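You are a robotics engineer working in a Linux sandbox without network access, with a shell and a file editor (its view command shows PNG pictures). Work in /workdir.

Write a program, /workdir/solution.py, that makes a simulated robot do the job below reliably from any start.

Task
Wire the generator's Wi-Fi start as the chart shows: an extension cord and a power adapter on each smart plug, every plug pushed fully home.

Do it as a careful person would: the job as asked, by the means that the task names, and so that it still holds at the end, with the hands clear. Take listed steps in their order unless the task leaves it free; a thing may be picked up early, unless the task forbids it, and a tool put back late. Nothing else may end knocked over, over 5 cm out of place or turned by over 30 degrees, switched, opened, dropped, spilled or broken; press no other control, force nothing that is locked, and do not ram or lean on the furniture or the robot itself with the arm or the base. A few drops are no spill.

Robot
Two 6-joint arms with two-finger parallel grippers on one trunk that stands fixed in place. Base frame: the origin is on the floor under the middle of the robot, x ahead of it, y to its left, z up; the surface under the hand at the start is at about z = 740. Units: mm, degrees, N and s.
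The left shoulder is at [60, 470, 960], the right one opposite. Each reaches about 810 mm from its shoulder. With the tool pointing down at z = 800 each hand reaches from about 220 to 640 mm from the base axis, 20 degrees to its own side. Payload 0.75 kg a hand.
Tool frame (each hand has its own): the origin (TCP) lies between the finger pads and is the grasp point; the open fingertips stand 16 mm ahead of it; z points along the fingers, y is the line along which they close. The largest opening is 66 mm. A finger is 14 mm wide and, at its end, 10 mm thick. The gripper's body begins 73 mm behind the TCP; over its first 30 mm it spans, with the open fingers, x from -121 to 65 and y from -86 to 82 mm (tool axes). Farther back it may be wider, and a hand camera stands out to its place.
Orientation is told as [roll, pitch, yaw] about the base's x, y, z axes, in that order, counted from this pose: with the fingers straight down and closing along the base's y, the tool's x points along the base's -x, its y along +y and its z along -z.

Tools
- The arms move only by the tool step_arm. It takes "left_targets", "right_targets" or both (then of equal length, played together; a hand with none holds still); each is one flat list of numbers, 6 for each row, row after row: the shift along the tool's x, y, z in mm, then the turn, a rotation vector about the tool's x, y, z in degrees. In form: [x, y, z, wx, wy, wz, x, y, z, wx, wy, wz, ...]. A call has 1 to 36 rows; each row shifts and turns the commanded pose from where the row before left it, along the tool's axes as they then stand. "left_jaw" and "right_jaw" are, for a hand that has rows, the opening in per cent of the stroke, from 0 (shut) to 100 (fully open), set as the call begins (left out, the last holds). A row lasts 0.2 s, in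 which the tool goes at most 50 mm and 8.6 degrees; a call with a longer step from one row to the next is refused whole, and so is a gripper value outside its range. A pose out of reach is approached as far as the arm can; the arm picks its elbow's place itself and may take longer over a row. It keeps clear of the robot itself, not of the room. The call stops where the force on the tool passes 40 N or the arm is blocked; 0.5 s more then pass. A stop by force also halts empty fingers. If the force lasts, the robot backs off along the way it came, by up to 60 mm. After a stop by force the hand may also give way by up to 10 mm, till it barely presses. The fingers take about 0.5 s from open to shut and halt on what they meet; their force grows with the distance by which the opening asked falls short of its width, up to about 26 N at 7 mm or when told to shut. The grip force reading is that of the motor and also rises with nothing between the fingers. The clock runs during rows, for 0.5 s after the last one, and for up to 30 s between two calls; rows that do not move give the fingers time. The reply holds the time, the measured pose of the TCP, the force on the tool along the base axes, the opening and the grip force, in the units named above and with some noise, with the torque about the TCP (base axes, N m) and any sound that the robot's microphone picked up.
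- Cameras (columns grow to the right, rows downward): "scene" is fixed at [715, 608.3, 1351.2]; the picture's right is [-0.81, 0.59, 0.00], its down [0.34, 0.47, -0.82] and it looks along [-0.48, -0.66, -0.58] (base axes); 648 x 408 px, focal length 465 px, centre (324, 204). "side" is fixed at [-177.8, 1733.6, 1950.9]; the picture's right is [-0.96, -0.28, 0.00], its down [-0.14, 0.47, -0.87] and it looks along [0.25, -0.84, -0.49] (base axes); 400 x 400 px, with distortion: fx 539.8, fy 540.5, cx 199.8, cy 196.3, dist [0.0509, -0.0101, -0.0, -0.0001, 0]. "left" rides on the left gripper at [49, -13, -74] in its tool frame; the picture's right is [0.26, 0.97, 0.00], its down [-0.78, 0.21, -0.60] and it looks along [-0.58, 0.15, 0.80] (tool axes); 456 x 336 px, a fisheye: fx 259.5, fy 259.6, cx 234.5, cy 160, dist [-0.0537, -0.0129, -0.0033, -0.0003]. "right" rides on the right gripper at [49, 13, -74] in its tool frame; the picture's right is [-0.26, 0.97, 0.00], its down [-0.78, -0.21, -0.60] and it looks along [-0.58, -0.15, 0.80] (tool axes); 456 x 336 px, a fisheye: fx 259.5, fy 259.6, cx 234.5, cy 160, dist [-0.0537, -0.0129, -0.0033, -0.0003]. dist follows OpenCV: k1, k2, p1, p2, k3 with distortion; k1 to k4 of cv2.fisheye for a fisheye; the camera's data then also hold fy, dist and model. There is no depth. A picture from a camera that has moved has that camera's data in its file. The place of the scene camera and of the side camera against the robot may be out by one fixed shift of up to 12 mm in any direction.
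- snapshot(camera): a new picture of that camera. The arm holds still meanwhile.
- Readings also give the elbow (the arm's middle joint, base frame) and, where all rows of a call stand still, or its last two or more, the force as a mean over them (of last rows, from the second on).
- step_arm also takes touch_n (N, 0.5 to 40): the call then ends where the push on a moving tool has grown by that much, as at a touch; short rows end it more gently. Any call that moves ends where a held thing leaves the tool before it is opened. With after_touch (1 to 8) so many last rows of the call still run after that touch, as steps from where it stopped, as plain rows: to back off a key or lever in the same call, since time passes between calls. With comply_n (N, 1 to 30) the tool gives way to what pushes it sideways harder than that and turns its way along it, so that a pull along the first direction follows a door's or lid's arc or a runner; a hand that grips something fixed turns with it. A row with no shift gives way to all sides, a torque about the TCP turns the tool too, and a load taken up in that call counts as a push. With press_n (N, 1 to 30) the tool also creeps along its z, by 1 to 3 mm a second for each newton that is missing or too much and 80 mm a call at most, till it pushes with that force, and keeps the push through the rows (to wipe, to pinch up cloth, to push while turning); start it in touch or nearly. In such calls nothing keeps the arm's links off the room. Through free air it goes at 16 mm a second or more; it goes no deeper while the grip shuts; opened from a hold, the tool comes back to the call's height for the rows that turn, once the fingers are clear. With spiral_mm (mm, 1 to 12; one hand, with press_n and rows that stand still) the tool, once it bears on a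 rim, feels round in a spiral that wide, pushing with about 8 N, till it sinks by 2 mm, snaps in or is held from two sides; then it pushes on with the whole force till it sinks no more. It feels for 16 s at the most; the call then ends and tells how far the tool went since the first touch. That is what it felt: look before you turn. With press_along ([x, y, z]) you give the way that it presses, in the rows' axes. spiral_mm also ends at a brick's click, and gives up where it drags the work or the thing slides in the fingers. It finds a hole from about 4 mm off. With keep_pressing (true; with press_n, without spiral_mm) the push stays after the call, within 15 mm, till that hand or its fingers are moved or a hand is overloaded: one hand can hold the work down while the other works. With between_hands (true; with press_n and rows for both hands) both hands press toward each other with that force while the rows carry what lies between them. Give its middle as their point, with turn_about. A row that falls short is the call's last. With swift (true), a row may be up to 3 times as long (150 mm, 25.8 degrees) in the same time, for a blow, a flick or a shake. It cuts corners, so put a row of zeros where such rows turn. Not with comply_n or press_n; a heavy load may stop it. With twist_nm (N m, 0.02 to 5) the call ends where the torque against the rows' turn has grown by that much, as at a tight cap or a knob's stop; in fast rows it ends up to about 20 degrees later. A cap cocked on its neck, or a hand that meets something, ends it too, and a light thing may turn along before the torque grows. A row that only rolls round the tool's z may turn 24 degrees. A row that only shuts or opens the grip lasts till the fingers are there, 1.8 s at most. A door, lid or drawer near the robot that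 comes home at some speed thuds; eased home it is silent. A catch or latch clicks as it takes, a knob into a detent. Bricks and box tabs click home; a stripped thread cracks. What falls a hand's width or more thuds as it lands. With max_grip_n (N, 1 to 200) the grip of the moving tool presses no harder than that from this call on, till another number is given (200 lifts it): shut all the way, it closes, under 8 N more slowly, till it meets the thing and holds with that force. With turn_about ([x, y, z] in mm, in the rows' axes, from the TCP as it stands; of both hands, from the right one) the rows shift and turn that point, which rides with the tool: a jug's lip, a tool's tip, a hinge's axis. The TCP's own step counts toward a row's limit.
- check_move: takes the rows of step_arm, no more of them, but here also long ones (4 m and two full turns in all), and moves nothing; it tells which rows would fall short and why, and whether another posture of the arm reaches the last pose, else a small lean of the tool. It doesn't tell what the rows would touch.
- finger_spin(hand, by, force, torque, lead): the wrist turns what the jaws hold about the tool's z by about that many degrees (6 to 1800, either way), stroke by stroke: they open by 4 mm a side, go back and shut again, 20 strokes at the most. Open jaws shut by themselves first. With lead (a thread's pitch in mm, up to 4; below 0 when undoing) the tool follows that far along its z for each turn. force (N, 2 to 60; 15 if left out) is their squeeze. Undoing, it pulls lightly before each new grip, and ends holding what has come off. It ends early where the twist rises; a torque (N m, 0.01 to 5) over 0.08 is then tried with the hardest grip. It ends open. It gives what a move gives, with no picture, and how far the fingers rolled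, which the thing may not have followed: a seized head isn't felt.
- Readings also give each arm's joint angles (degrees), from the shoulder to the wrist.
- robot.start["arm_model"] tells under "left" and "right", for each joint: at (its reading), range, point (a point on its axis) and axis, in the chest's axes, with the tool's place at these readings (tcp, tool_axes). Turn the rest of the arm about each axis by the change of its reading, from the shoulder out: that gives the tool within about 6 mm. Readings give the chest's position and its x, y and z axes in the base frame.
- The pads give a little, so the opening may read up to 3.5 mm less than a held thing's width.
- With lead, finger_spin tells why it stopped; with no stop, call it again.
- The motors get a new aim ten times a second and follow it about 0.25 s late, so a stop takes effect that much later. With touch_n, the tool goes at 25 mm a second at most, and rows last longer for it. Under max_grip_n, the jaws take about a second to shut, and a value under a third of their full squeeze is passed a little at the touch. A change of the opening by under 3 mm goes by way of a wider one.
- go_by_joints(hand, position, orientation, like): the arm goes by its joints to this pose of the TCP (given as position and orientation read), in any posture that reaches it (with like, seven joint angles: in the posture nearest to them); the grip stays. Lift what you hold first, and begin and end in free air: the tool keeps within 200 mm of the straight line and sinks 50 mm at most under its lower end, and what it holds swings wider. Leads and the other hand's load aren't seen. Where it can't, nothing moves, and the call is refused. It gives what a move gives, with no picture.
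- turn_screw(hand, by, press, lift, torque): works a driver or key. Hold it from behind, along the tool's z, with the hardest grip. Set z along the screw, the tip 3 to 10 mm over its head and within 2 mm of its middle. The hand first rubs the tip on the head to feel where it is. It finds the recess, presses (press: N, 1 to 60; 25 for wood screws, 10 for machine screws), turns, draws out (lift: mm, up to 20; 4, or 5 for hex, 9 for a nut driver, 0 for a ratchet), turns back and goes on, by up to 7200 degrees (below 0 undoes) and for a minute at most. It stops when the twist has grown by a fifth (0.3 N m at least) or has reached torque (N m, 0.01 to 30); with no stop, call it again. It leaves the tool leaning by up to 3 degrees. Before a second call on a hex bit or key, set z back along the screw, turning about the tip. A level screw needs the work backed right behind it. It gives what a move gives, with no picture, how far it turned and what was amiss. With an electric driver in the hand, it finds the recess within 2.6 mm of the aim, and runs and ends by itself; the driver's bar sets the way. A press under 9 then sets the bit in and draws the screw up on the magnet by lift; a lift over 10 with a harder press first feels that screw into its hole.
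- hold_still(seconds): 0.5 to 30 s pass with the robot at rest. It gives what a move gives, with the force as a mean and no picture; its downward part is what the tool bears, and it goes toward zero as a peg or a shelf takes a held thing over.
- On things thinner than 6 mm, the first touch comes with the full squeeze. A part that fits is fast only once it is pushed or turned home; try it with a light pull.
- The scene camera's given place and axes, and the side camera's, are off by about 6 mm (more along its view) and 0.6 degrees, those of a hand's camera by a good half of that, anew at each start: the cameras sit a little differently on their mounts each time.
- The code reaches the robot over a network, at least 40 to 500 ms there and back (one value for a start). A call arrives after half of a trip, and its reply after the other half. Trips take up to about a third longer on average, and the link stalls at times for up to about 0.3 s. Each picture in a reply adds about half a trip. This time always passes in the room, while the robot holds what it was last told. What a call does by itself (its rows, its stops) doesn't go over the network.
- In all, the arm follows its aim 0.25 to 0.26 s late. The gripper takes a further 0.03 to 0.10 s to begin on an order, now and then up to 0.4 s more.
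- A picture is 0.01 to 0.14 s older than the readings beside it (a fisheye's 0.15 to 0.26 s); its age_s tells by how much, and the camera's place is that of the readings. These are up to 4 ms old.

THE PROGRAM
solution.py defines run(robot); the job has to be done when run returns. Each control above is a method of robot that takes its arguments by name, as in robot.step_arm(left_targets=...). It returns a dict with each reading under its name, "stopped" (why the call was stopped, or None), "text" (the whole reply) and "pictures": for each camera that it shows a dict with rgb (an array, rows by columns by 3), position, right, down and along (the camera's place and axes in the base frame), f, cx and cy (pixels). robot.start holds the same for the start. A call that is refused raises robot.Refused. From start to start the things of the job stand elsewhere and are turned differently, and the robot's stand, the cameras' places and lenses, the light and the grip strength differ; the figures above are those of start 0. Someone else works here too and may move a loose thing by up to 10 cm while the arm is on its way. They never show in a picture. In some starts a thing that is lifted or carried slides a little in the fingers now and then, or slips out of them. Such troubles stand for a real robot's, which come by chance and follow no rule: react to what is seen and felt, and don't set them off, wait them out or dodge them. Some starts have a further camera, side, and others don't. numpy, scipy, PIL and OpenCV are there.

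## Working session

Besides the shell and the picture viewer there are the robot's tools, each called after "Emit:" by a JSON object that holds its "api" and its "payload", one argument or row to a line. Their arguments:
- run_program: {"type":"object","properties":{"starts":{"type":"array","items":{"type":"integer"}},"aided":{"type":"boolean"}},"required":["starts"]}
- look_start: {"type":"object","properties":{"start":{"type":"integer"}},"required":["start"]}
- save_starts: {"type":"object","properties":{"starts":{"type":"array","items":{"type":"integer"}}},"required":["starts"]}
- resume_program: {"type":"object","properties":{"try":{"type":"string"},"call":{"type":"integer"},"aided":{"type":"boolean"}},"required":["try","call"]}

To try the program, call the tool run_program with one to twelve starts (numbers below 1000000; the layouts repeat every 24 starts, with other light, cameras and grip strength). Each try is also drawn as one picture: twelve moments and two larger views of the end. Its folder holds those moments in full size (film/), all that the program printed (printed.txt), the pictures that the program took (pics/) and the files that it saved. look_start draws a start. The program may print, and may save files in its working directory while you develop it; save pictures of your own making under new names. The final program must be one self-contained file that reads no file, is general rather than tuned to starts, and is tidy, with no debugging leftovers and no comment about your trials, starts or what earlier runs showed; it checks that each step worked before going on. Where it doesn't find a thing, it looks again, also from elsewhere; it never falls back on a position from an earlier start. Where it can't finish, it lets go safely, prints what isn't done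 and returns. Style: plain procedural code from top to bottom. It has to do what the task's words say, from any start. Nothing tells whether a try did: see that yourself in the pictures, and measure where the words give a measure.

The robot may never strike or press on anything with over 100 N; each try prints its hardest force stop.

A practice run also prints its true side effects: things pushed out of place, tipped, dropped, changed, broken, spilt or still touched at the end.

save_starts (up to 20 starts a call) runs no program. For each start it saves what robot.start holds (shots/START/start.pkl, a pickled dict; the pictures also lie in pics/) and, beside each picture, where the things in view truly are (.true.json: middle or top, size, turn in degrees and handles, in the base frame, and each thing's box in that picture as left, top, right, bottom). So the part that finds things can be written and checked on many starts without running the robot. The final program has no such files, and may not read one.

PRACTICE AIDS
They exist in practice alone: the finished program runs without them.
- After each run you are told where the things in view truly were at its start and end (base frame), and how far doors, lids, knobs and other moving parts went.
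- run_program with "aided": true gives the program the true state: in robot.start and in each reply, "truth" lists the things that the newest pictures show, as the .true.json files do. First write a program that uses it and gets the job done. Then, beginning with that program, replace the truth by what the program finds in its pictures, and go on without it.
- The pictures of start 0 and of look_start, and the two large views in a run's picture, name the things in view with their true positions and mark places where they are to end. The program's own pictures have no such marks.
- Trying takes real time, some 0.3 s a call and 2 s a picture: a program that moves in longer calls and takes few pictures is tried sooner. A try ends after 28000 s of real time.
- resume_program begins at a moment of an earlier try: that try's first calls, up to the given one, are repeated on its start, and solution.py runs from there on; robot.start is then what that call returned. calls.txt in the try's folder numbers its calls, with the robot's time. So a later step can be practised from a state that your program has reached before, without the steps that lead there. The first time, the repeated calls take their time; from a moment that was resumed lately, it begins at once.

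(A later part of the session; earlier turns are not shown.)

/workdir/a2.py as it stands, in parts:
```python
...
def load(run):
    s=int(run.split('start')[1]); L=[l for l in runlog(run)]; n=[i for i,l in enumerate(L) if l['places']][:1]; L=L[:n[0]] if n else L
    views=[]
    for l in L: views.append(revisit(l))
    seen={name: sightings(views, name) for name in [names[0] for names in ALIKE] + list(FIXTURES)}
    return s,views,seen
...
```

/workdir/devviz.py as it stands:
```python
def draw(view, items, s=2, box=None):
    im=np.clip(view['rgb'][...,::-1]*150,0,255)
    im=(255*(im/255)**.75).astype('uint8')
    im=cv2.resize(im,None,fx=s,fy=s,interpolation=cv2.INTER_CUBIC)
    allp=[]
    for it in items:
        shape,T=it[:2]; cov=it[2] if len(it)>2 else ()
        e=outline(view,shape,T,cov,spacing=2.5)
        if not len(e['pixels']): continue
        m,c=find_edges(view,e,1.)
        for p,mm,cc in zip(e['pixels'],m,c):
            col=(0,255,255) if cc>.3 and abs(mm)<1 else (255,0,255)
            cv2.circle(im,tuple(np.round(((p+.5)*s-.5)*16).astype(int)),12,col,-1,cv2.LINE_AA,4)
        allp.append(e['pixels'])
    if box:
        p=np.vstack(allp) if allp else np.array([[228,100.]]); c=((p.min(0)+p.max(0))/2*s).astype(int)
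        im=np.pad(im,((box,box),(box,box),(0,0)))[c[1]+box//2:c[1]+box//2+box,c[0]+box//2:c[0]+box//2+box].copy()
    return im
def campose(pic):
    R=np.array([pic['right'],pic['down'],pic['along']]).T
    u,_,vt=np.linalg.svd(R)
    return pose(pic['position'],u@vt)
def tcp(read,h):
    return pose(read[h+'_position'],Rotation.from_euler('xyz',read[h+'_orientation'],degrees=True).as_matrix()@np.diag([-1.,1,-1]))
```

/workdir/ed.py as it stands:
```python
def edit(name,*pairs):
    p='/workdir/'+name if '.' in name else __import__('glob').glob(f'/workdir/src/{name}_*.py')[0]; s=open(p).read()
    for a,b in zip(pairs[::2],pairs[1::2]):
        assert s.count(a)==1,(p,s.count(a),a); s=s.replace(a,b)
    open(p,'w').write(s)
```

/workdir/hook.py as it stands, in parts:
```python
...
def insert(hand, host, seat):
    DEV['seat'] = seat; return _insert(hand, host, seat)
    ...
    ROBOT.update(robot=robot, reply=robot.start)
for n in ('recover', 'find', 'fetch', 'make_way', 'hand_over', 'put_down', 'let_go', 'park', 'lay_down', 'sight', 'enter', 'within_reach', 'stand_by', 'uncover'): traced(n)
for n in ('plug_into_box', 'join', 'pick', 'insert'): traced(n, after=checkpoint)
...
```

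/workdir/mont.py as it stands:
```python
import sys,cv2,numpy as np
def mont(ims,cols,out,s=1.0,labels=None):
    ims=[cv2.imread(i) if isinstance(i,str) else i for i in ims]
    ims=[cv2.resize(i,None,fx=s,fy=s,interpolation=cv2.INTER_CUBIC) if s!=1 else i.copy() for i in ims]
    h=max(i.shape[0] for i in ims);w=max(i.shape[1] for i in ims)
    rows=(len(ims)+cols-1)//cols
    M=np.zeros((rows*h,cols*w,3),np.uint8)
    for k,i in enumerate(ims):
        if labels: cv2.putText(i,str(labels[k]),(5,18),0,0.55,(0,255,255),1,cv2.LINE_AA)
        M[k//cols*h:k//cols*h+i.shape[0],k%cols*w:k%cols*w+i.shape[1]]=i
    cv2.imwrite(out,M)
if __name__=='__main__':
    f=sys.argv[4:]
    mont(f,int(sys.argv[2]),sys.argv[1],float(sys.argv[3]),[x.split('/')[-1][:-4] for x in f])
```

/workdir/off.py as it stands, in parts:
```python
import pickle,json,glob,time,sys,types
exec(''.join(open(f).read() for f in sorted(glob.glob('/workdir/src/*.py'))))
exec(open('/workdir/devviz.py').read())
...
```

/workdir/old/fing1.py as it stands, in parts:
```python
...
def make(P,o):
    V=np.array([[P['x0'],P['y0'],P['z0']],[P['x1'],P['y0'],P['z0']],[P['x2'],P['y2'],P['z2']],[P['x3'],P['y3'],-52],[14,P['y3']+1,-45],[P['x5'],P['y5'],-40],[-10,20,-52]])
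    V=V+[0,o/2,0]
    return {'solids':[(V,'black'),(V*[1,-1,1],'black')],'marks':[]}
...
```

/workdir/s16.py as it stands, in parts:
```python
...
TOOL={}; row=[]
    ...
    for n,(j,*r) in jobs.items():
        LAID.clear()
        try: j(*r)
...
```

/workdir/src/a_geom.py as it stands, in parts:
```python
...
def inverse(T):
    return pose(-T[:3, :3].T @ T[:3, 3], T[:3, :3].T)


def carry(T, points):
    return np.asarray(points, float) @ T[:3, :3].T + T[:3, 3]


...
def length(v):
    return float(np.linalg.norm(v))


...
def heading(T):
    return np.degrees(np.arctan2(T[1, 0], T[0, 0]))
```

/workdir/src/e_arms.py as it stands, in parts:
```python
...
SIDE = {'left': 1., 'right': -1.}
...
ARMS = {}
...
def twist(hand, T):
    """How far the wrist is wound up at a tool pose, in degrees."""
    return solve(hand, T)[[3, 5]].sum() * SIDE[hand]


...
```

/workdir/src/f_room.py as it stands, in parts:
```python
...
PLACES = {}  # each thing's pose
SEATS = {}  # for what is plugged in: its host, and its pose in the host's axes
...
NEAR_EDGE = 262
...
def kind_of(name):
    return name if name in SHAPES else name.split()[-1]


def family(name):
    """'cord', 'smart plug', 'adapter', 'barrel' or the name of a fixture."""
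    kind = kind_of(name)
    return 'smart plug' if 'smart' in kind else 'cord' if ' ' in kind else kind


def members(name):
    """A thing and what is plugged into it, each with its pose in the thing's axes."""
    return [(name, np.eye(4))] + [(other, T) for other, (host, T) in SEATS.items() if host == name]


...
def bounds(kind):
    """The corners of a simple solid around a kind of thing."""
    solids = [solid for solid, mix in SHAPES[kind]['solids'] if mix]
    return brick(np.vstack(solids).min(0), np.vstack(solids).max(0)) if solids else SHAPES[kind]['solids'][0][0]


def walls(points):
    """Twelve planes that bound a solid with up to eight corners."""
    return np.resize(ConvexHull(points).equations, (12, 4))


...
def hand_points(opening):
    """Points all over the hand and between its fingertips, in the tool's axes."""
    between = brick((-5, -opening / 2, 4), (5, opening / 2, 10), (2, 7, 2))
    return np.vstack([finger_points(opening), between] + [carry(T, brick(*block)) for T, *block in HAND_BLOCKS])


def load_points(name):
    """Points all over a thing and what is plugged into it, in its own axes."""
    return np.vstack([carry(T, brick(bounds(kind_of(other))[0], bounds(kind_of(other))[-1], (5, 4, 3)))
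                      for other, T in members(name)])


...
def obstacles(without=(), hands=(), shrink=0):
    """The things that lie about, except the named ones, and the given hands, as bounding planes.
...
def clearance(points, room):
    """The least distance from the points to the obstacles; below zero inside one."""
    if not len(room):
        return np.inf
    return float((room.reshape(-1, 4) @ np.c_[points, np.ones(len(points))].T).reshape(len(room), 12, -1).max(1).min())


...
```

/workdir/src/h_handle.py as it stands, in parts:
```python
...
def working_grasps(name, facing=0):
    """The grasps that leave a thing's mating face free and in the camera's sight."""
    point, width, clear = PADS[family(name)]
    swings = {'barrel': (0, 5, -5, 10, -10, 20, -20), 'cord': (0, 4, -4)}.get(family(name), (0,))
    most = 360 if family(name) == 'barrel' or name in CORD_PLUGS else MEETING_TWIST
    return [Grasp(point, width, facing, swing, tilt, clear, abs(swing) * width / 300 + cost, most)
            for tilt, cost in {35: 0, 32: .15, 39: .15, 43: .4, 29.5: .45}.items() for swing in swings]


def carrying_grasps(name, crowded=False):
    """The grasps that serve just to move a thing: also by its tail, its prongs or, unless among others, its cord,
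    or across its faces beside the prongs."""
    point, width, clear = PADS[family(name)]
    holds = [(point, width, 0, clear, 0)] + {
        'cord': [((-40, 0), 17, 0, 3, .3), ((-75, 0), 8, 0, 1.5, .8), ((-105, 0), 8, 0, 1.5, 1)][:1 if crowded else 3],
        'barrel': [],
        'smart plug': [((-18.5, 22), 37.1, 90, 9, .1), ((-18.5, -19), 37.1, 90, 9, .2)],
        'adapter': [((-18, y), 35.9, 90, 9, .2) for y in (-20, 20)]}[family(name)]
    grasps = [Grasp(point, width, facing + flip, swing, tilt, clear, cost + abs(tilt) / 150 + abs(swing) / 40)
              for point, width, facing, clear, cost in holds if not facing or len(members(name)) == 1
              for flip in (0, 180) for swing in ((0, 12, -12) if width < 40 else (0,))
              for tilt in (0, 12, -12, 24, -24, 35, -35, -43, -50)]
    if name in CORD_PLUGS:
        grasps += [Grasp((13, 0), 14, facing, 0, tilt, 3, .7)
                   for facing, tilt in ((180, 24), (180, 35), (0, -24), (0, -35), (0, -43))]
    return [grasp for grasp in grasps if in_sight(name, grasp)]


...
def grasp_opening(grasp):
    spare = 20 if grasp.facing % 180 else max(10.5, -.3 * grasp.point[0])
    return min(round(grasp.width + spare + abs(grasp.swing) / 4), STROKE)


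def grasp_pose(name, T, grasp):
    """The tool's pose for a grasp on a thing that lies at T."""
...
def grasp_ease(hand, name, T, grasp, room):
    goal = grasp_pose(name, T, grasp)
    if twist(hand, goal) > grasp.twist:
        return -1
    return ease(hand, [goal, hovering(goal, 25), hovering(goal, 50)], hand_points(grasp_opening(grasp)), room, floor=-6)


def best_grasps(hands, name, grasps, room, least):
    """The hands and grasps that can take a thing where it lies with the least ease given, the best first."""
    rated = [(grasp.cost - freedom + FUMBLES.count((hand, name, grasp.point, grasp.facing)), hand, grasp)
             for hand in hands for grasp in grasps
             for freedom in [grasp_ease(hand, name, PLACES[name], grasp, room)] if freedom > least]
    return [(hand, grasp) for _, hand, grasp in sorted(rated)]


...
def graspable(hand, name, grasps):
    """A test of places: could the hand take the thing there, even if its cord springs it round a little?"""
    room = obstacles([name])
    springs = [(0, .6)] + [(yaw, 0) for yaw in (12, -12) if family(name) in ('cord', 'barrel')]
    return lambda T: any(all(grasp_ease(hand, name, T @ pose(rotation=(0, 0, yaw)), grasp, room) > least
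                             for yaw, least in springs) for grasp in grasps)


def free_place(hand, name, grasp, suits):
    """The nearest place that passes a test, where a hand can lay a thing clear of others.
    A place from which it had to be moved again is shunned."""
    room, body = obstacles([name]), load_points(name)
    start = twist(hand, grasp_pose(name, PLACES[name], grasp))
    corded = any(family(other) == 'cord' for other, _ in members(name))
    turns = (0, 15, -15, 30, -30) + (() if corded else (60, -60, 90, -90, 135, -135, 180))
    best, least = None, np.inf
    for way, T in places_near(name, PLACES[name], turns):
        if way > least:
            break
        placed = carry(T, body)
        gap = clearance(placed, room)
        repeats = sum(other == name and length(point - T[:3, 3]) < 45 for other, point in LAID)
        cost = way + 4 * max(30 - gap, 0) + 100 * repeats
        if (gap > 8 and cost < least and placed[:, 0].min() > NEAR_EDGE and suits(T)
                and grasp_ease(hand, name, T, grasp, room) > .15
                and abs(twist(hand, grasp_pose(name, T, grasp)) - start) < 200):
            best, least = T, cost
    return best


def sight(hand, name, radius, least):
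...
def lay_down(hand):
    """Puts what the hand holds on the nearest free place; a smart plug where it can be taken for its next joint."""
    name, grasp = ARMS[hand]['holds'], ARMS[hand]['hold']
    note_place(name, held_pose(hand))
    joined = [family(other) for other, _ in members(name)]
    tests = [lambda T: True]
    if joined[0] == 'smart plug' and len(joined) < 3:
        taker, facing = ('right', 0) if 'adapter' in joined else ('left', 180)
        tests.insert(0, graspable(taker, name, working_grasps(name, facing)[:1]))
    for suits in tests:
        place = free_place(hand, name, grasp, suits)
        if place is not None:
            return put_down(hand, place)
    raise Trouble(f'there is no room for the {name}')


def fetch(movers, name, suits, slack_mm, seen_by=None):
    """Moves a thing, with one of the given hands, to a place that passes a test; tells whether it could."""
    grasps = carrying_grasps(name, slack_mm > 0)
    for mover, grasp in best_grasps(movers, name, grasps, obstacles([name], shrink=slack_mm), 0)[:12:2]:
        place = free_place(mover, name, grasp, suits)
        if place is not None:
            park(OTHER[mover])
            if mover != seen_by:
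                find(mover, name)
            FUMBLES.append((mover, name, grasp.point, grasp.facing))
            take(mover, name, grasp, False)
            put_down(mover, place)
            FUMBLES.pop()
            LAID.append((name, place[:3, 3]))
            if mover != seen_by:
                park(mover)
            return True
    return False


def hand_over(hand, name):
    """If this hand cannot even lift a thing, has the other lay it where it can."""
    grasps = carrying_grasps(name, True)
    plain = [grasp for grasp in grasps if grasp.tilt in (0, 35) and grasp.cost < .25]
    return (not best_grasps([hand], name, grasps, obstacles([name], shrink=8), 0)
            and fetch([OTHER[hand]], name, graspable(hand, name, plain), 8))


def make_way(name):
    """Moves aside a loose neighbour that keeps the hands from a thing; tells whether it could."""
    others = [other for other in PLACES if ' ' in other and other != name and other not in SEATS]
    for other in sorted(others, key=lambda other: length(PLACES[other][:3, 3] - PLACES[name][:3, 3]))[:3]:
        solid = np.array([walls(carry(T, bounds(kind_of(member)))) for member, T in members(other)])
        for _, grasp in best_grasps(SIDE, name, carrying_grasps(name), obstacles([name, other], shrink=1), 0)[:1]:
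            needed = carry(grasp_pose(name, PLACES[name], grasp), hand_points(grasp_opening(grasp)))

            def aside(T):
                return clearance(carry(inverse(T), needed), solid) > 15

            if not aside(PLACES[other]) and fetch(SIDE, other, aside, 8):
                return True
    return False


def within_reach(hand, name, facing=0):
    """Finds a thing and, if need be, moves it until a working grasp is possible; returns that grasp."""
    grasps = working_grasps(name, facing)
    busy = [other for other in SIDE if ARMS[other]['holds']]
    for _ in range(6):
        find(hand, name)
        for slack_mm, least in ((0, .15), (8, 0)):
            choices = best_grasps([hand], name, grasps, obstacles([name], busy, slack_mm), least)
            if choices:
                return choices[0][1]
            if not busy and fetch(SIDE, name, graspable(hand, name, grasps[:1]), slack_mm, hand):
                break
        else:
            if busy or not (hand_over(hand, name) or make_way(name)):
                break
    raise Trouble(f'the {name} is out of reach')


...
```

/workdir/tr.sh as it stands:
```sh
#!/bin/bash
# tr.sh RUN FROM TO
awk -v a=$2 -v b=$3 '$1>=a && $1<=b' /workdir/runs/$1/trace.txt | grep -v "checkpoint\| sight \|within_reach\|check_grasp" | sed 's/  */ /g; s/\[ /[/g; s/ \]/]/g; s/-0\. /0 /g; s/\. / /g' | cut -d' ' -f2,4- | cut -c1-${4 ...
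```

```bash
cd /workdir && python3 - <<'E'
from ed import edit
edit('i','''    for socket in [plug.replace('plug', 'socket') for plug in CORD_PLUGS if plug in SEATS]:
        smart, _ = SEATS.get(socket, (socket, None))
''','''    for smart in [host for socket, (host, _) in SEATS.items()
                  if 'socket' in socket and socket.replace('socket', 'plug') in SEATS]:
''')
E
(timeout 560 python3 s16.py 'range(0,24,2)' 0 > /tmp/o0 2>&1 &  timeout 560 python3 s16.py 'range(1,24,2)' 1 > /tmp/o1 2>&1; wait); sort -n /tmp/o0 /tmp/o1
```

```text
0 37s fetch r STOP barrel; (STOP barrel by 134); fetch r START adapter; fetch l green socket; (green socket by 181); meet green socket [ 48. -63.  40.]; (greenS by 203); fetch r redS; (redS by 100); fetch r STOP adapter; fetch l or socket; (or socket by 145); meet or socket [-42. -90.  60.]; (redS by 144); fetch l or plug; (or plug by 121)
1 21s fetch r STOP barrel; (STOP barrel by 156); fetch r redS; fetch r STOP adapter; fetch r redS; (redS by 170)
2 128s fetch r redS; (redS by 144); fetch l or socket; (redS by 79); fetch l or plug; (or plug by 139)
3 10s fetch r redS; (redS by 176); fetch r redS; (redS by 84)
4 13s (greenS by 56); (greenS by 80); fetch r redS; (redS by 98); (redS by 56)
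5 13s fetch r redS; (redS by 104); fetch l redS
6 14s fetch r redS; fetch r redS
7 111s fetch r STOP barrel; (STOP barrel by 113); fetch r START adapter; (greenS by 126); fetch r redS; (redS by 65); (redS by 82); fetch r or socket; (or socket by 136); **the or plug is out of reach**; fetch l green plug; (green plug by 100)
8 11s fetch r STOP barrel; (STOP barrel by 116); fetch l redS; (redS by 80)
9 29s (greenS by 79); fetch r redS; (redS by 136); fetch r STOP adapter; (redS by 60); fetch l or socket; (or socket by 86); (redS by 80); fetch l redS; (redS by 140); fetch l green plug; (green plug by 74)
10 21s fetch r STOP barrel; (STOP barrel by 134); (greenS by 58); fetch r redS; fetch r STOP adapter; fetch l or plug; (or plug by 107); fetch l green plug
11 33s fetch r STOP barrel; (STOP barrel by 152); fetch r greenS; (greenS by 80); fetch r redS; (redS by 86); fetch l or plug
12 16s fetch r STOP barrel; (STOP barrel by 134); fetch r START adapter; (greenS by 82); fetch r STOP adapter; fetch l or plug; fetch l green plug; (green plug by 63)
13 17s fetch r STOP barrel; (STOP barrel by 113); (greenS by 99); fetch l redS; (redS by 166); fetch l or plug; (or plug by 184); fetch l green plug; (green plug by 72)
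14 17s (greenS by 189); fetch l redS; (redS by 235); (redS by 163); fetch r redS; (redS by 145)
15 28s fetch r STOP barrel; (STOP barrel by 134); fetch r STOP adapter; **the or socket is out of reach**; **the or plug is out of reach**
16 188s fetch r START barrel; (START barrel by 62); fetch r STOP barrel; (STOP barrel by 107); fetch l green socket; (greenS by 164); fetch r redS; (redS by 233); **the redS is out of reach**; (redS by 82); fetch r redS; (redS by 200)
17 16s fetch r STOP barrel; (STOP barrel by 52); (greenS by 107); fetch l redS; (redS by 87); (redS by 60); (redS by 99); fetch l or plug
18 3s fetch r redS; (redS by 72); fetch l green plug; (green plug by 89)
19 7s fetch r STOP barrel; (STOP barrel by 114); fetch l redS; (redS by 90)
20 4s fetch r STOP barrel; (STOP barrel by 82); fetch r greenS; (greenS by 100); fetch r redS; fetch l or plug; (or plug by 144); fetch l green plug
21 84s fetch r redS; (redS by 139); fetch l or socket; fetch l redS; (redS by 72); fetch r or plug; (or plug by 65); fetch r redS; (redS by 80)
22 3s fetch r STOP barrel; (STOP barrel by 99); fetch r redS
23 32s fetch r STOP barrel; (STOP barrel by 84); fetch r greenS; (greenS by 80); fetch l green socket; (green socket by 134); fetch r redS; (redS by 213); fetch l or socket; (redS by 147); fetch l or plug; (or plug by 95); fetch l green plug
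```

```bash
cd /workdir && sed -i "s#sorted(glob.glob('/workdir/src/\*.py'))#sorted(glob.glob(__import__('os').environ.get('SRC','/workdir/src')+'/*.py'))#" off.py && sed -i 's/        LAID.clear()/        globals().get("LAID",[]).clear()/' s16.py && (export SRC=/workdir/old/src_031; timeout 560 python3 s16.py 'range(0,24,2)' 2 > /tmp/p0 2>&1 &  timeout 560 python3 s16.py 'range(1,24,2)' 3 > /tmp/p1 2>&1; wait); sort -n /tmp/p0 /tmp/p1
```

```text
0 34s fetch r STOP barrel; (STOP barrel by 128); fetch r START adapter; fetch l green socket; (green socket by 181); meet green socket [ 48. -63.  40.]; (greenS by 203); fetch r redS; (redS by 100); fetch r STOP adapter; fetch l or socket; (or socket by 145); meet or socket [-42. -90.  60.]; (redS by 144)
1 15s fetch r STOP barrel; (STOP barrel by 141); fetch r redS; fetch r STOP adapter
2 42s fetch r redS; (redS by 106); fetch l or socket; (redS by 82); fetch l or plug; (or plug by 139)
3 15s fetch r redS; (redS by 176)
4 13s (greenS by 56); fetch r redS; (redS by 98); (redS by 56)
5 16s fetch r redS; (redS by 104)
6 9s fetch r redS; (redS by 72)
7 89s fetch r STOP barrel; (STOP barrel by 113); fetch r START adapter; (greenS by 62); fetch r redS; (redS by 65); fetch r or socket; (or socket by 75); fetch r or plug; (or plug by 206); fetch l or plug; (or plug by 107)
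8 11s fetch r STOP barrel; (STOP barrel by 116); fetch l redS; (redS by 80)
9 26s fetch r redS; (redS by 93); fetch r STOP adapter; fetch l or socket; (or socket by 86); (redS by 100)
10 19s fetch r STOP barrel; (STOP barrel by 114); fetch r redS; fetch r STOP adapter; fetch l or plug; (or plug by 107)
11 29s fetch r STOP barrel; (STOP barrel by 152); fetch r greenS; (greenS by 54); fetch r redS; (redS by 86); fetch l or plug
12 25s fetch r STOP barrel; (STOP barrel by 128); fetch r START adapter; (greenS by 80); fetch r STOP adapter; fetch l or plug; (or plug by 184)
13 21s fetch r STOP barrel; (greenS by 64); fetch l redS; (redS by 166); fetch l or plug; (or plug by 184)
14 23s (greenS by 189); fetch l redS; (redS by 235); (redS by 163)
15 31s fetch r STOP barrel; (STOP barrel by 116); fetch r STOP adapter; fetch l or plug; (or plug by 119); fetch l or socket; (or socket by 161); meet or socket [ -90. -155.   60.]; (redS by 140); fetch l green plug; (green plug by 60)
16 41s fetch r START barrel; fetch r STOP barrel; (STOP barrel by 82); fetch l green socket; (greenS by 164); fetch r redS; (redS by 233)
17 21s fetch r STOP barrel; (STOP barrel by 52); (greenS by 107); fetch l redS; (redS by 87); (redS by 60); (redS by 99); fetch l or plug
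18 11s fetch r redS; (redS by 72); fetch l green plug; (green plug by 89)
19 3s fetch r STOP barrel; (STOP barrel by 87); fetch l redS; (redS by 90)
20 17s fetch r STOP barrel; (STOP barrel by 82); fetch r greenS; fetch r redS; fetch l or plug; (or plug by 144)
21 20s fetch r redS; (redS by 139); fetch l or socket; fetch l redS; (redS by 72); fetch r or plug; (or plug by 75); fetch l green plug; (green plug by 80)
22 15s fetch r STOP barrel; fetch r redS
23 9s fetch r STOP barrel; (STOP barrel by 84); (greenS by 50); fetch l green socket; (green socket by 134); fetch r redS; (redS by 213); fetch l or socket; (redS by 147); fetch l or plug; (or plug by 95); fetch l green plug
```

```bash
cd /workdir && cat s28.py; python3 - <<'E'
import pickle,cv2,numpy as np
A=pickle.load(open('/tmp/ims0.pkl','rb')); B=pickle.load(open('/tmp/ims1.pkl','rb'))
I={2*i:a for i,a in enumerate(A)}; I.update({2*i+1:a for i,a in enumerate(B)})
im=np.hstack([I[k] for k in (7,15,16,2)])
cv2.imwrite('v/a.png',cv2.resize(im,None,fx=1.5,fy=1.5))
E
```

```text
import sys; sys.argv=['',sys.argv[1],'9']
src=open('s16.py').read().replace("            row.append('**%s**'%t)\n","            row.append('**%s**'%t); why(str(t))\n").replace("ims=[]\n",'''ims=[]
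def why(t):
    n=t[4:t.index(' is ')]
    for sl in (0,8):
        room=obstacles([n],shrink=sl); B=best_grasps(SIDE,n,carrying_grasps(n),room,0)
        print(n,'slack',sl,len(B),[(h[0],g.point[0],g.facing,g.swing,g.tilt,round(grasp_ease(h,n,PLACES[n],g,room),1)) for h,g in B[:12:2]])
    room=obstacles([n]); body=load_points(n); g0=working_grasps(n)[0]; ok=[]
    for way,T in places_near(n,PLACES[n],(0,15,-15,30,-30,45,-45,60,-60)):
        if clearance(carry(T,body),room)>8 and grasp_ease('left',n,T,g0,room)>.6:
            sp=min(grasp_ease('left',n,T@pose(rotation=(0,0,y)),g0,room) for y in (12,-12))
            if sp>0: ok.append((round(way),T[:2,3].round().tolist(),round(heading(T)),[round(grasp_ease(h,n,T,g,room),1) for h,g in B[:12:2]]))
            if len(ok)>7: break
    print(*ok,sep='\\n')
''')
exec(src)
```

View /workdir/v/a.png

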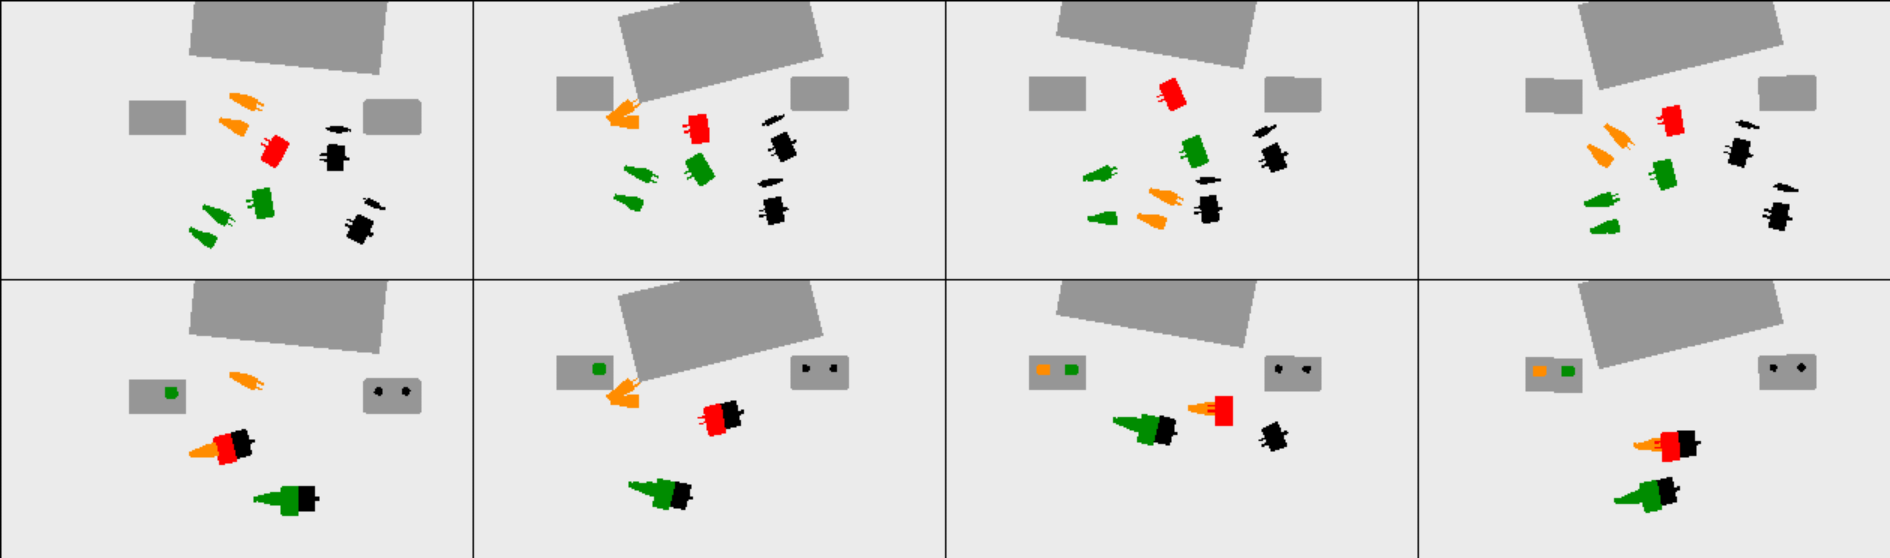

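```bash
cd /workdir && (timeout 560 python3 s28.py '[7,15]' > /tmp/q0 2>&1 & timeout 560 python3 s28.py '[16]' > /tmp/q1 2>&1; wait); cat /tmp/q0 /tmp/q1 | cut -c1-260
```

```text
orange plug slack 0 30 [('r', -14, 0, 0, -43, np.float64(0.8)), ('r', -14, 0, 0, -35, np.float64(0.7)), ('r', -14, 0, -12, -43, np.float64(1.0)), ('r', -14, 0, -12, -35, np.float64(0.9)), ('r', 13, 0, 0, -35, 1), ('r', -14, 0, -12, -50, np.float64(0.8))]
orange plug slack 8 30 [('r', -14, 0, 0, -43, np.float64(0.8)), ('r', -14, 0, 0, -35, np.float64(0.7)), ('r', -14, 0, -12, -43, np.float64(1.0)), ('r', -14, 0, -12, -35, np.float64(0.9)), ('r', 13, 0, 0, -35, 1), ('r', -14, 0, -12, -50, np.float64(0.8))]
(278, [456.0, 132.0], -66, [np.float64(-1.3), np.float64(-1.2), np.float64(-1.3), np.float64(-1.2), np.float64(-1.2), np.float64(-1.5)])
7 138s fetch r STOP barrel; (STOP barrel by 113); fetch r START adapter; (greenS by 126); fetch r redS; (redS by 65); (redS by 82); fetch r or socket; (or socket by 136); **the or plug is out of reach**; fetch l green plug; (green plug by 100)
orange socket slack 0 0 []
orange socket slack 8 0 []
(55, [491.0, 133.0], -75, [])
(57, [488.0, 172.0], -90, [])
(58, [514.0, 114.0], -60, [])
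(60, [491.0, 153.0], -75, [])
(60, [511.0, 93.0], -75, [])
(72, [491.0, 93.0], -75, [])
(72, [491.0, 173.0], -75, [])
(75, [494.0, 154.0], -60, [])
orange plug slack 0 0 []
orange plug slack 8 14 [('l', -105, 180, 0, -43, 0.7), ('l', -105, 180, 0, -35, 0.5), ('l', -105, 180, 12, -50, 0.9), ('l', -105, 180, 12, -35, np.float64(0.7)), ('l', -105, 180, 0, -12, 0.1), ('l', -105, 180, 12, -12, 0.1)]
(113, [486.0, 66.0], -61, [-1.3, -1.1, np.float64(-0.1), np.float64(-0.0), -1.2, -1.2])
(128, [486.0, 46.0], -61, [-1.2, -1.2, np.float64(-0.1), np.float64(-0.2), -1.2, -1.1])
(132, [503.0, 45.0], -76, [0.3, 0.4, -0.1, -0.0, 0.3, 0.1])
(143, [483.0, 45.0], -76, [-0.8, -0.9, -1.0, -1.0, -0.9, -1.1])
(143, [479.0, 64.0], -91, [-0.1, -0.0, -0.1, -0.1, 0.0, -0.1])
(161, [486.0, 286.0], -61, [1, 1, np.float64(0.3), 1, 1, 1])
(179, [486.0, 306.0], -61, [1, 1, np.float64(0.4), 1, 1, 1])
(184, [426.0, 266.0], -61, [np.float64(0.4), 1, np.float64(-0.8), np.float64(0.8), 1, np.float64(0.9)])
15 45s fetch r STOP barrel; (STOP barrel by 134); fetch r STOP adapter; **the or socket is out of reach**; **the or plug is out of reach**
red smart plug slack 0 73 [('r', -18.5, 0, 0, 0, 1), ('r', -18.5, 0, 0, -12, 1), ('r', -18.5, 180, 0, -12, 1), ('r', -18.5, 90, 0, 0, 1), ('r', -18.5, 0, 0, 24, 1), ('r', -18.5, 180, 0, 24, 1)]
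red smart plug slack 8 75 [('r', -18.5, 0, 0, 0, 1), ('r', -18.5, 0, 0, -12, 1), ('r', -18.5, 180, 0, -12, 1), ('r', -18.5, 90, 0, 0, 1), ('r', -18.5, 0, 0, 24, 1), ('r', -18.5, 180, 0, 24, 1)]

16 209s fetch r START barrel; (START barrel by 62); fetch r STOP barrel; (STOP barrel by 107); fetch l green socket; (greenS by 164); fetch r redS; (redS by 233); **the redS is out of reach**; (redS by 82); fetch r redS; (redS by 200)
```

```bash
cd /workdir && ./tr.sh 031_start39 0 2000 170 | grep -v "fit m\|run_up\|pair\|tips\|TEXT\|  r p\| l p\|glance\|park\|find\|let_go" | awk '/join orange socket/{f=1} f' | head -70
cat > s39.py <<'E'
import sys; sys.argv=['','[16]','9']
src=open('s16.py').read().replace("            row.append('**%s**'%t)\n","            row.append('**%s**'%t); why(str(t)); sys.exit()\n").replace("ims=[]\n",'''ims=[]
def why(t):
    import traceback; traceback.print_exc()
    n='red smart plug'; print(row); print({k:(v[:3,3].round(),round(heading(v))) for k,v in PLACES.items()}, TOOL['right'][:3,3], [a['holds'] for a in ARMS.values()])
    for g in working_grasps(n,180): print(g.tilt,twist('left',grasp_pose(n,PLACES[n],g)),[grasp_ease('left',n,PLACES[n],g,obstacles([n],b)) for b in ([],['right'])])
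''')
exec(src)
E
timeout 500 python3 s39.py
```

```text
303 join orange socket 0 red smart plug [0 0 0.]/180
305 fetch orange socket  0 left
305 take left orange socket G((-75, 0) f180 s12 t-50) False
312 before shutting: miss (base) [1.2 0.4 1.7] F [-3.7 1.9 4.6]
314 opening 6.7
314 put_down left [513 94 750.]/-64
320 fetch orange socket  0 left
320 take left orange socket G((-75, 0) f180 s12 t-12) False
327 before shutting: miss (base) [0 -0.1 1.7] F [-4.7 4.4 5.4]
329 opening 6.6
329 put_down left [499 35 750.]/-60
339 fetch orange socket  0 left
339 take left orange socket G((-75, 0) f0 s12 t12) False
346 before shutting: miss (base) [1.3 -2 5.2] F [-4.1 3.8 15.8]
347 TROUBLE something is in the way at the orange socket
347 recover
351 join orange socket 0 red smart plug [0 0 0.]/180
353 fetch orange socket  0 left
353 fetch orange socket  8 left
353 take left orange socket G((-75, 0) f0 s0 t12) False
358 before shutting: miss (base) [0 -1.3 6.6] F [-3.6 5.1 14.6]
359 TROUBLE something is in the way at the orange socket
359 recover
363 join orange socket 0 red smart plug [0 0 0.]/180
365 fetch orange socket  0 left
366 pick right red smart plug
368 take right red smart plug G((-18.5, 5.1) f0 s0 t35) True
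376 before shutting: miss (base) [0.9 1.4 1.1] F [-1.4 -0.4 1.1]
378 opening 61.0
379 pads [-15.7 5 -2.2] lean 35
379 stand_by [463 44 758.]/-81
380 pick left orange socket 0
382 TROUBLE the orange socket is out of reach
382 recover
384 lay_down right
384 put_down right [485 -81 756.]/89
390 plug_into_box orange plug outlet STOP
390 pick left orange plug
392 fetch orange plug  0 left
392 take left orange plug G((-105, 0) f180 s0 t0) False
399 before shutting: miss (base) [-0.3 -0.5 -0.6] F [-3 2.1 0.4]
401 opening 6.0
401 put_down left [539 55 750.]/-57
407 fetch orange plug  0 left
407 take left orange plug G((-105, 0) f180 s-12 t0) False
412 before shutting: miss (base) [0.8 0.3 6.] F [-4.8 6.8 9.]
413 TROUBLE something is in the way at the orange plug
413 recover
417 plug_into_box orange plug outlet STOP
417 pick left orange plug
419 fetch orange plug  0 left
419 fetch orange plug  8 left
419 take left orange plug G((-75, 0) f180 s0 t-12) False
424 before shutting: miss (base) [2.3 -2 9.1] F [-8.9 6.3 12.1]
425 TROUBLE something is in the way at the orange plug
425 recover
429 plug_into_box orange plug outlet STOP
429 pick left orange plug
431 fetch orange plug  0 left
431 take left orange plug G((-105, 0) f180 s12 t0) False
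436 before shutting: miss (base) [0.9 -0.2 4.8] F [-8.6 6.5 8.4]
437 TROUBLE something is in the way at the orange plug
437 recover
441 plug_into_box green plug outlet START
441 pick left green plug
445 take left green plug G((-14, 0) f0 s0 t35) True
450 before shutting: miss (base) [0.4 1.3 0.6] F [-2.5 2.3 1.9]
452 opening 25.6
453 pads [-16.1 0 0.8] lean 35
454 insert left outlet [0 -31 0.]/180
['fetch r START barrel', '(START barrel by 62)', 'fetch r STOP barrel', '(STOP barrel by 107)', 'fetch l green socket', '(green smart plug by 164)', 'fetch r red smart plug', '(red smart plug by 233)', '**the red smart plug is out of reach**']
{'chart': (array([684.,  45., 740.]), -10), 'outlet': (array([599., 250., 778.]), 0), 'relay': (array([ 600., -273.,  777.]), 0), 'orange socket': (array([302.,  12., 750.]), -107), 'green socket': (array([475.,  66., 756.]), -102), 'START adapter': (array([467.,  30., 756.]), 78), 'orange plug': (array([356., -12., 750.]), -110), 'START barrel': (array([ 600., -304.,  777.]), 165), 'green plug': (array([417., 133., 757.]), -76), 'STOP adapter': (array([ 442., -216.,  755.]), 113), 'green smart plug': (array([475.,  66., 756.]), 78), 'STOP barrel': (array([ 600., -241.,  777.]), 165), 'red smart plug': (array([378., -92., 756.]), 144)} [ 330. -330.  930.] [None, None]
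35 160.15590840164842 [-1, -1]
32 160.12100869660443 [-1, -1]
39 160.18711493573886 [-1, -1]
43 160.20527106076648 [-1, -1]
29.5 160.08430681758094 [-1, -1]Traceback (most recent call last):
  File "<string>", line 46, in <module>
  File "<string>", line 1720, in join
  File "<string>", line 1476, in within_reach
Trouble: the red smart plug is out of reach
```

```bash
cd /workdir && python3 - <<'E'
import cv2,numpy as np
ims=[cv2.resize(cv2.imread(f'shots/{s}/pics/000_scene.png')[90:330,90:560],None,fx=1.35,fy=1.35,interpolation=cv2.INTER_CUBIC) for s in (16,7,15,2,21,14)]
cv2.imwrite('v/a.png',np.vstack([np.hstack(ims[:3]),np.hstack(ims[3:])]))
E
```

```text
(no output)
```

View /workdir/v/a.png

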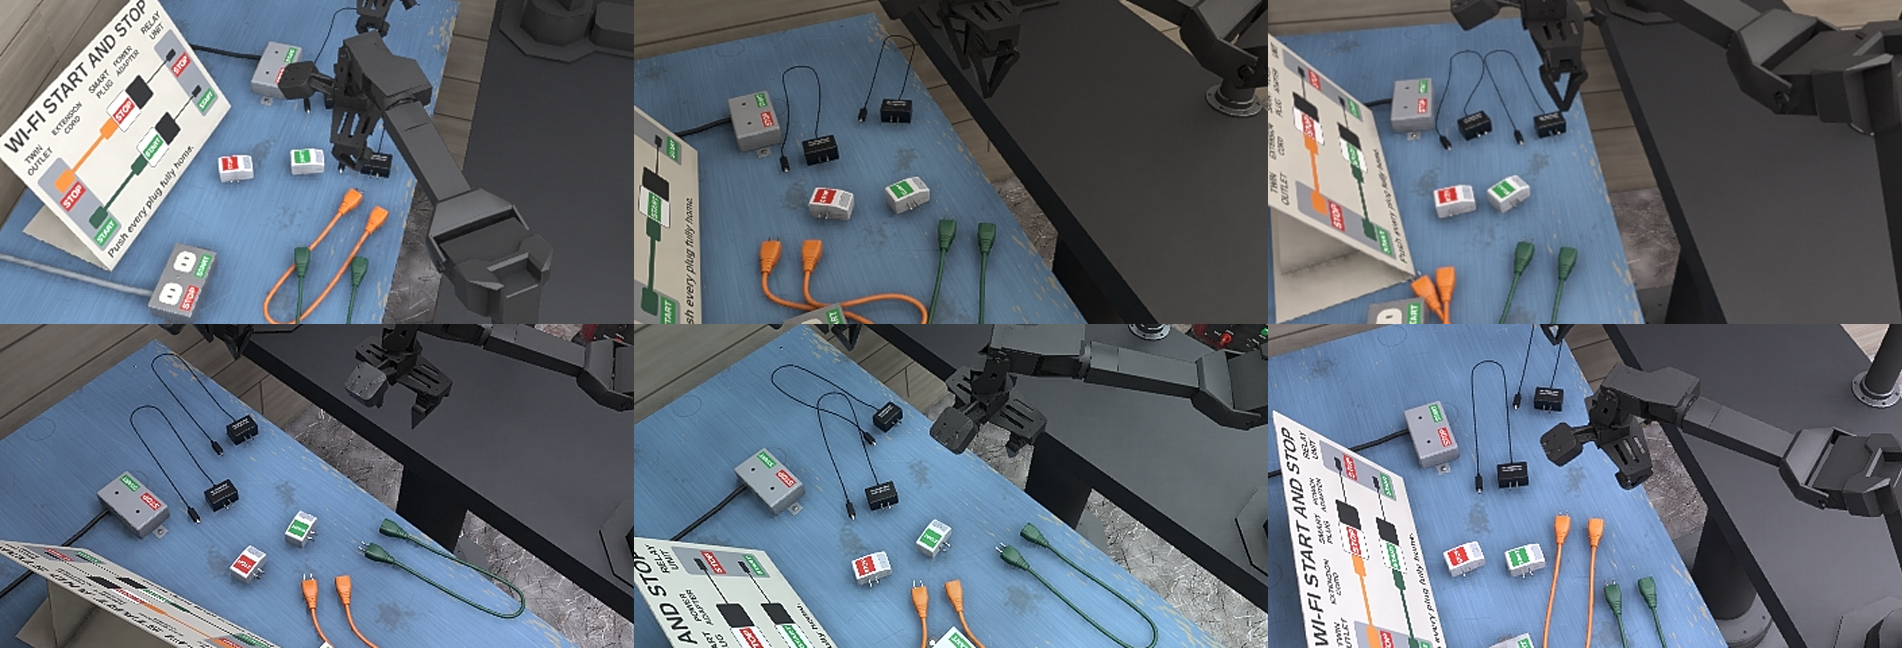

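```bash
cd /workdir && python3 - <<'E'
from ed import edit
edit('h',
'''    most = 360 if family(name) == 'barrel' or name in CORD_PLUGS else MEETING_TWIST
''','''    corded = any(family(other) != 'smart plug' for other, _ in members(name))
    most = MEETING_TWIST if corded and family(name) != 'barrel' and name not in CORD_PLUGS else 360
''',
'''def carrying_grasps(name, crowded=False):
    """The grasps that serve just to move a thing: also by its tail, its prongs or, unless among others, its cord,
    or across its faces beside the prongs."""
''','''def next_grasps(name):
    """The hand and the plainest grasp for a loose thing's next joint, if it has one to make."""
    joined = [family(other) for other, _ in members(name)]
    if joined[0] == 'smart plug':
        takers = [('left', 180)] if 'adapter' not in joined else [('right', 0)] if 'cord' not in joined else []
    else:
        takers = [('left' if joined[0] == 'cord' else 'right', 0)]
    return [(hand, working_grasps(name, facing)[0]) for hand, facing in takers]


def carrying_grasps(name, by_cord=True):
    """The grasps that serve just to move a thing: also by its tail, cord or prongs, or across its faces."""
''',
"[:1 if crowded else 3]","[:3 if by_cord else 1]",
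'''def free_place(hand, name, grasp, suits):
    """The nearest place that passes a test, where a hand can lay a thing clear of others.
    A place from which it had to be moved again is shunned."""
    room, body = obstacles([name]), load_points(name)
''','''def out_of_the_way(name, other, grasp):
    """A test of places: would the thing there leave room for a grasp on another?"""
    solids = np.array([walls(carry(T, bounds(kind_of(member)))) for member, T in members(name)])
    needed = carry(grasp_pose(other, PLACES[other], grasp), hand_points(grasp_opening(grasp)))
    return lambda T: clearance(carry(inverse(T), needed), solids) > 12


def loose_others(name):
    """The other things that are not plugged in, the nearest first."""
    return sorted((other for other in PLACES if ' ' in other and other != name and other not in SEATS),
                  key=lambda other: length(PLACES[other][:3, 3] - PLACES[name][:3, 3]))


def free_place(hand, name, grasp, suits):
    """The nearest place that passes a test, where a hand can lay a thing clear of others.
    Places are shunned where it would spoil a grasp to come, or from which it had to be moved again."""
    room, body = obstacles([name]), load_points(name)
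    wishes = [out_of_the_way(name, other, later) for other in loose_others(name) for taker, later in next_grasps(other)
              if grasp_ease(taker, other, PLACES[other], later, obstacles([name, other])) > .15]
''',
'''        cost = way + 4 * max(30 - gap, 0) + 100 * repeats
        if (gap > 8 and cost < least and placed[:, 0].min() > NEAR_EDGE and suits(T)
                and grasp_ease(hand, name, T, grasp, room) > .15
                and abs(twist(hand, grasp_pose(name, T, grasp)) - start) < 200):
            best, least = T, cost
''','''        cost = way + 4 * max(30 - gap, 0) + 100 * repeats
        if (gap > 8 and cost < least and placed[:, 0].min() > NEAR_EDGE and suits(T)
                and grasp_ease(hand, name, T, grasp, room) > .15
                and abs(twist(hand, grasp_pose(name, T, grasp)) - start) < 200):
            cost += 70 * sum(not wish(T) for wish in wishes)
            if cost < least:
                best, least = T, cost
''',
'''    joined = [family(other) for other, _ in members(name)]
    tests = [lambda T: True]
    if joined[0] == 'smart plug' and len(joined) < 3:
        taker, facing = ('right', 0) if 'adapter' in joined else ('left', 180)
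        tests.insert(0, graspable(taker, name, working_grasps(name, facing)[:1]))
    for suits in tests:
''','''    tests = [graspable(taker, name, [later]) for taker, later in next_grasps(name) if family(name) == 'smart plug']
    for suits in tests + [lambda T: True]:
''',
"def fetch(movers, name, suits, slack_mm, seen_by=None):","def fetch(movers, name, suits, slack_mm, seen_by=None, by_cord=True):",
"    grasps = carrying_grasps(name, slack_mm > 0)\n","    grasps = carrying_grasps(name, by_cord)\n",
"    grasps = carrying_grasps(name, True)\n","    grasps = carrying_grasps(name, by_cord=False)\n",
'''    others = [other for other in PLACES if ' ' in other and other != name and other not in SEATS]
    for other in sorted(others, key=lambda other: length(PLACES[other][:3, 3] - PLACES[name][:3, 3]))[:3]:
        solid = np.array([walls(carry(T, bounds(kind_of(member)))) for member, T in members(other)])
        for _, grasp in best_grasps(SIDE, name, carrying_grasps(name), obstacles([name, other], shrink=1), 0)[:1]:
            needed = carry(grasp_pose(name, PLACES[name], grasp), hand_points(grasp_opening(grasp)))

            def aside(T):
                return clearance(carry(inverse(T), needed), solid) > 15

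            if not aside(PLACES[other]) and fetch(SIDE, other, aside, 8):
                return True
    return False
''','''    for other in loose_others(name)[:3]:
        for _, grasp in best_grasps(SIDE, name, carrying_grasps(name), obstacles([name, other], shrink=1), 0)[:1]:
            aside = out_of_the_way(other, name, grasp)
            if not aside(PLACES[other]) and fetch(SIDE, other, aside, 8):
                return True
    return False


def make_room(name):
    """Moves a near neighbour well away from a thing; tells whether it could."""
    def away(T):
        return length(T[:3, 3] - PLACES[name][:3, 3])

    return any(fetch(SIDE, other, lambda T: away(T) > max(away(PLACES[other]) + 70, 200), 8)
               for other in loose_others(name)[:3] if away(PLACES[other]) < 220)
''',
'''            if not busy and fetch(SIDE, name, graspable(hand, name, grasps[:1]), slack_mm, hand):
                break
        else:
            if busy or not (hand_over(hand, name) or make_way(name)):
                break
''','''            suits = graspable(hand, name, grasps[:1])
            if not busy and fetch(SIDE, name, suits, slack_mm, hand, by_cord=not slack_mm):
                break
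        else:
            if busy or not (hand_over(hand, name) or make_way(name) or fetch(SIDE, name, suits, 8, hand)
                            or make_room(name)):
                break
''')
edit('hook.py',"'make_way',","'make_way', 'make_room',")
E
cat > vp.sh <<'E'
#!/bin/bash
cd /workdir; (python3 s16.py 'range(0,24,2)' 0 > /tmp/o0 2>&1 &  python3 s16.py 'range(1,24,2)' 1 > /tmp/o1 2>&1; wait); sort -n /tmp/o0 /tmp/o1 | sed 's/fetch /f/g; s/ by / /g'; echo fetches $(cat /tmp/o0 /tmp/o1 | grep -o fetch | wc -l) old $(cat /tmp/p0 /tmp/p1 | grep -o fetch | wc -l)
E
chmod +x vp.sh; ./vp.sh
```

```text
0 37s fr STOP barrel; (STOP barrel 134); fr START adapter; fl green socket; (green socket 181); meet green socket [ 48. -63.  40.]; (greenS 203); fr redS; (redS 100); fr STOP adapter; fl or socket; (or socket 134); meet or socket [-42. -90.  60.]; (redS 116); fl or plug; (or plug 121)
1 22s fr STOP barrel; (STOP barrel 138); fr redS; fr STOP adapter; fr redS; (redS 170)
2 157s fr redS; (redS 144); fl or socket; (redS 79); fl or plug; (or plug 139)
3 12s fr redS; (redS 176); fr redS; (redS 84)
4 13s (greenS 63); (greenS 80); fr redS; (redS 98); (redS 56)
5 17s fr redS; (redS 104); fl redS
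6 12s fr redS; fr redS
7 163s fr STOP barrel; (STOP barrel 113); fr START adapter; (greenS 126); fr redS; (redS 65); (redS 82); fr or socket; (or socket 136); fl redS; (redS 200); fr or plug; (or plug 113); fl redS; (redS 121); fl green plug
8 12s fr STOP barrel; (STOP barrel 116); fl redS; (redS 80)
9 22s (greenS 79); fr redS; (redS 93); fr STOP adapter; fl or socket; (or socket 86); (redS 80); fl redS; (redS 140); fl green plug; (green plug 74)
10 20s fr STOP barrel; (STOP barrel 134); (greenS 58); fr redS; fr STOP adapter; fl or plug; (or plug 107); fl green plug
11 38s fr STOP barrel; (STOP barrel 152); fr greenS; (greenS 80); fr redS; (redS 86); fl or plug
12 29s fr STOP barrel; (STOP barrel 134); fr START adapter; (greenS 82); fr STOP adapter; fl or plug; fl green plug; (green plug 63)
13 32s fr STOP barrel; (STOP barrel 113); (greenS 99); fl redS; (redS 166); fl or plug; (or plug 184); fl green plug; (green plug 72)
14 32s (greenS 189); fl redS; (redS 235); (redS 188); fr redS; (redS 145)
15 35s fr STOP barrel; (STOP barrel 134); fr STOP adapter; fl or plug; (or plug 119); fl or socket; (or socket 161); meet or socket [ -90. -155.   60.]; (redS 140); fr redS; (redS 80)
16 46s fr START barrel; (START barrel 62); fr STOP barrel; (STOP barrel 107); fl green socket; (green socket 64); (greenS 178); fr redS; (redS 233); (redS 82); fr redS; (redS 200)
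17 27s fr STOP barrel; (STOP barrel 52); (greenS 107); fl redS; (redS 87); (redS 60); (redS 99); fl or plug
18 19s fr redS; (redS 72); fl green plug; (green plug 89)
19 14s fr STOP barrel; (STOP barrel 114); fl redS; (redS 90)
20 28s fr STOP barrel; (STOP barrel 82); fr greenS; (greenS 100); fr redS; fl or plug; (or plug 144); fl green plug
21 58s fr redS; (redS 139); fl or socket; fl redS; (redS 72); fr or plug; (or plug 65); fr redS; (redS 80)
22 19s fr STOP barrel; (STOP barrel 99); fr redS
23 50s fr STOP barrel; (STOP barrel 84); (greenS 50); fl green socket; (green socket 134); (greenS 87); fl or plug; (or plug 170); fr redS; (redS 88); fl or socket; (or socket 61)
fetches 90 old 76
```

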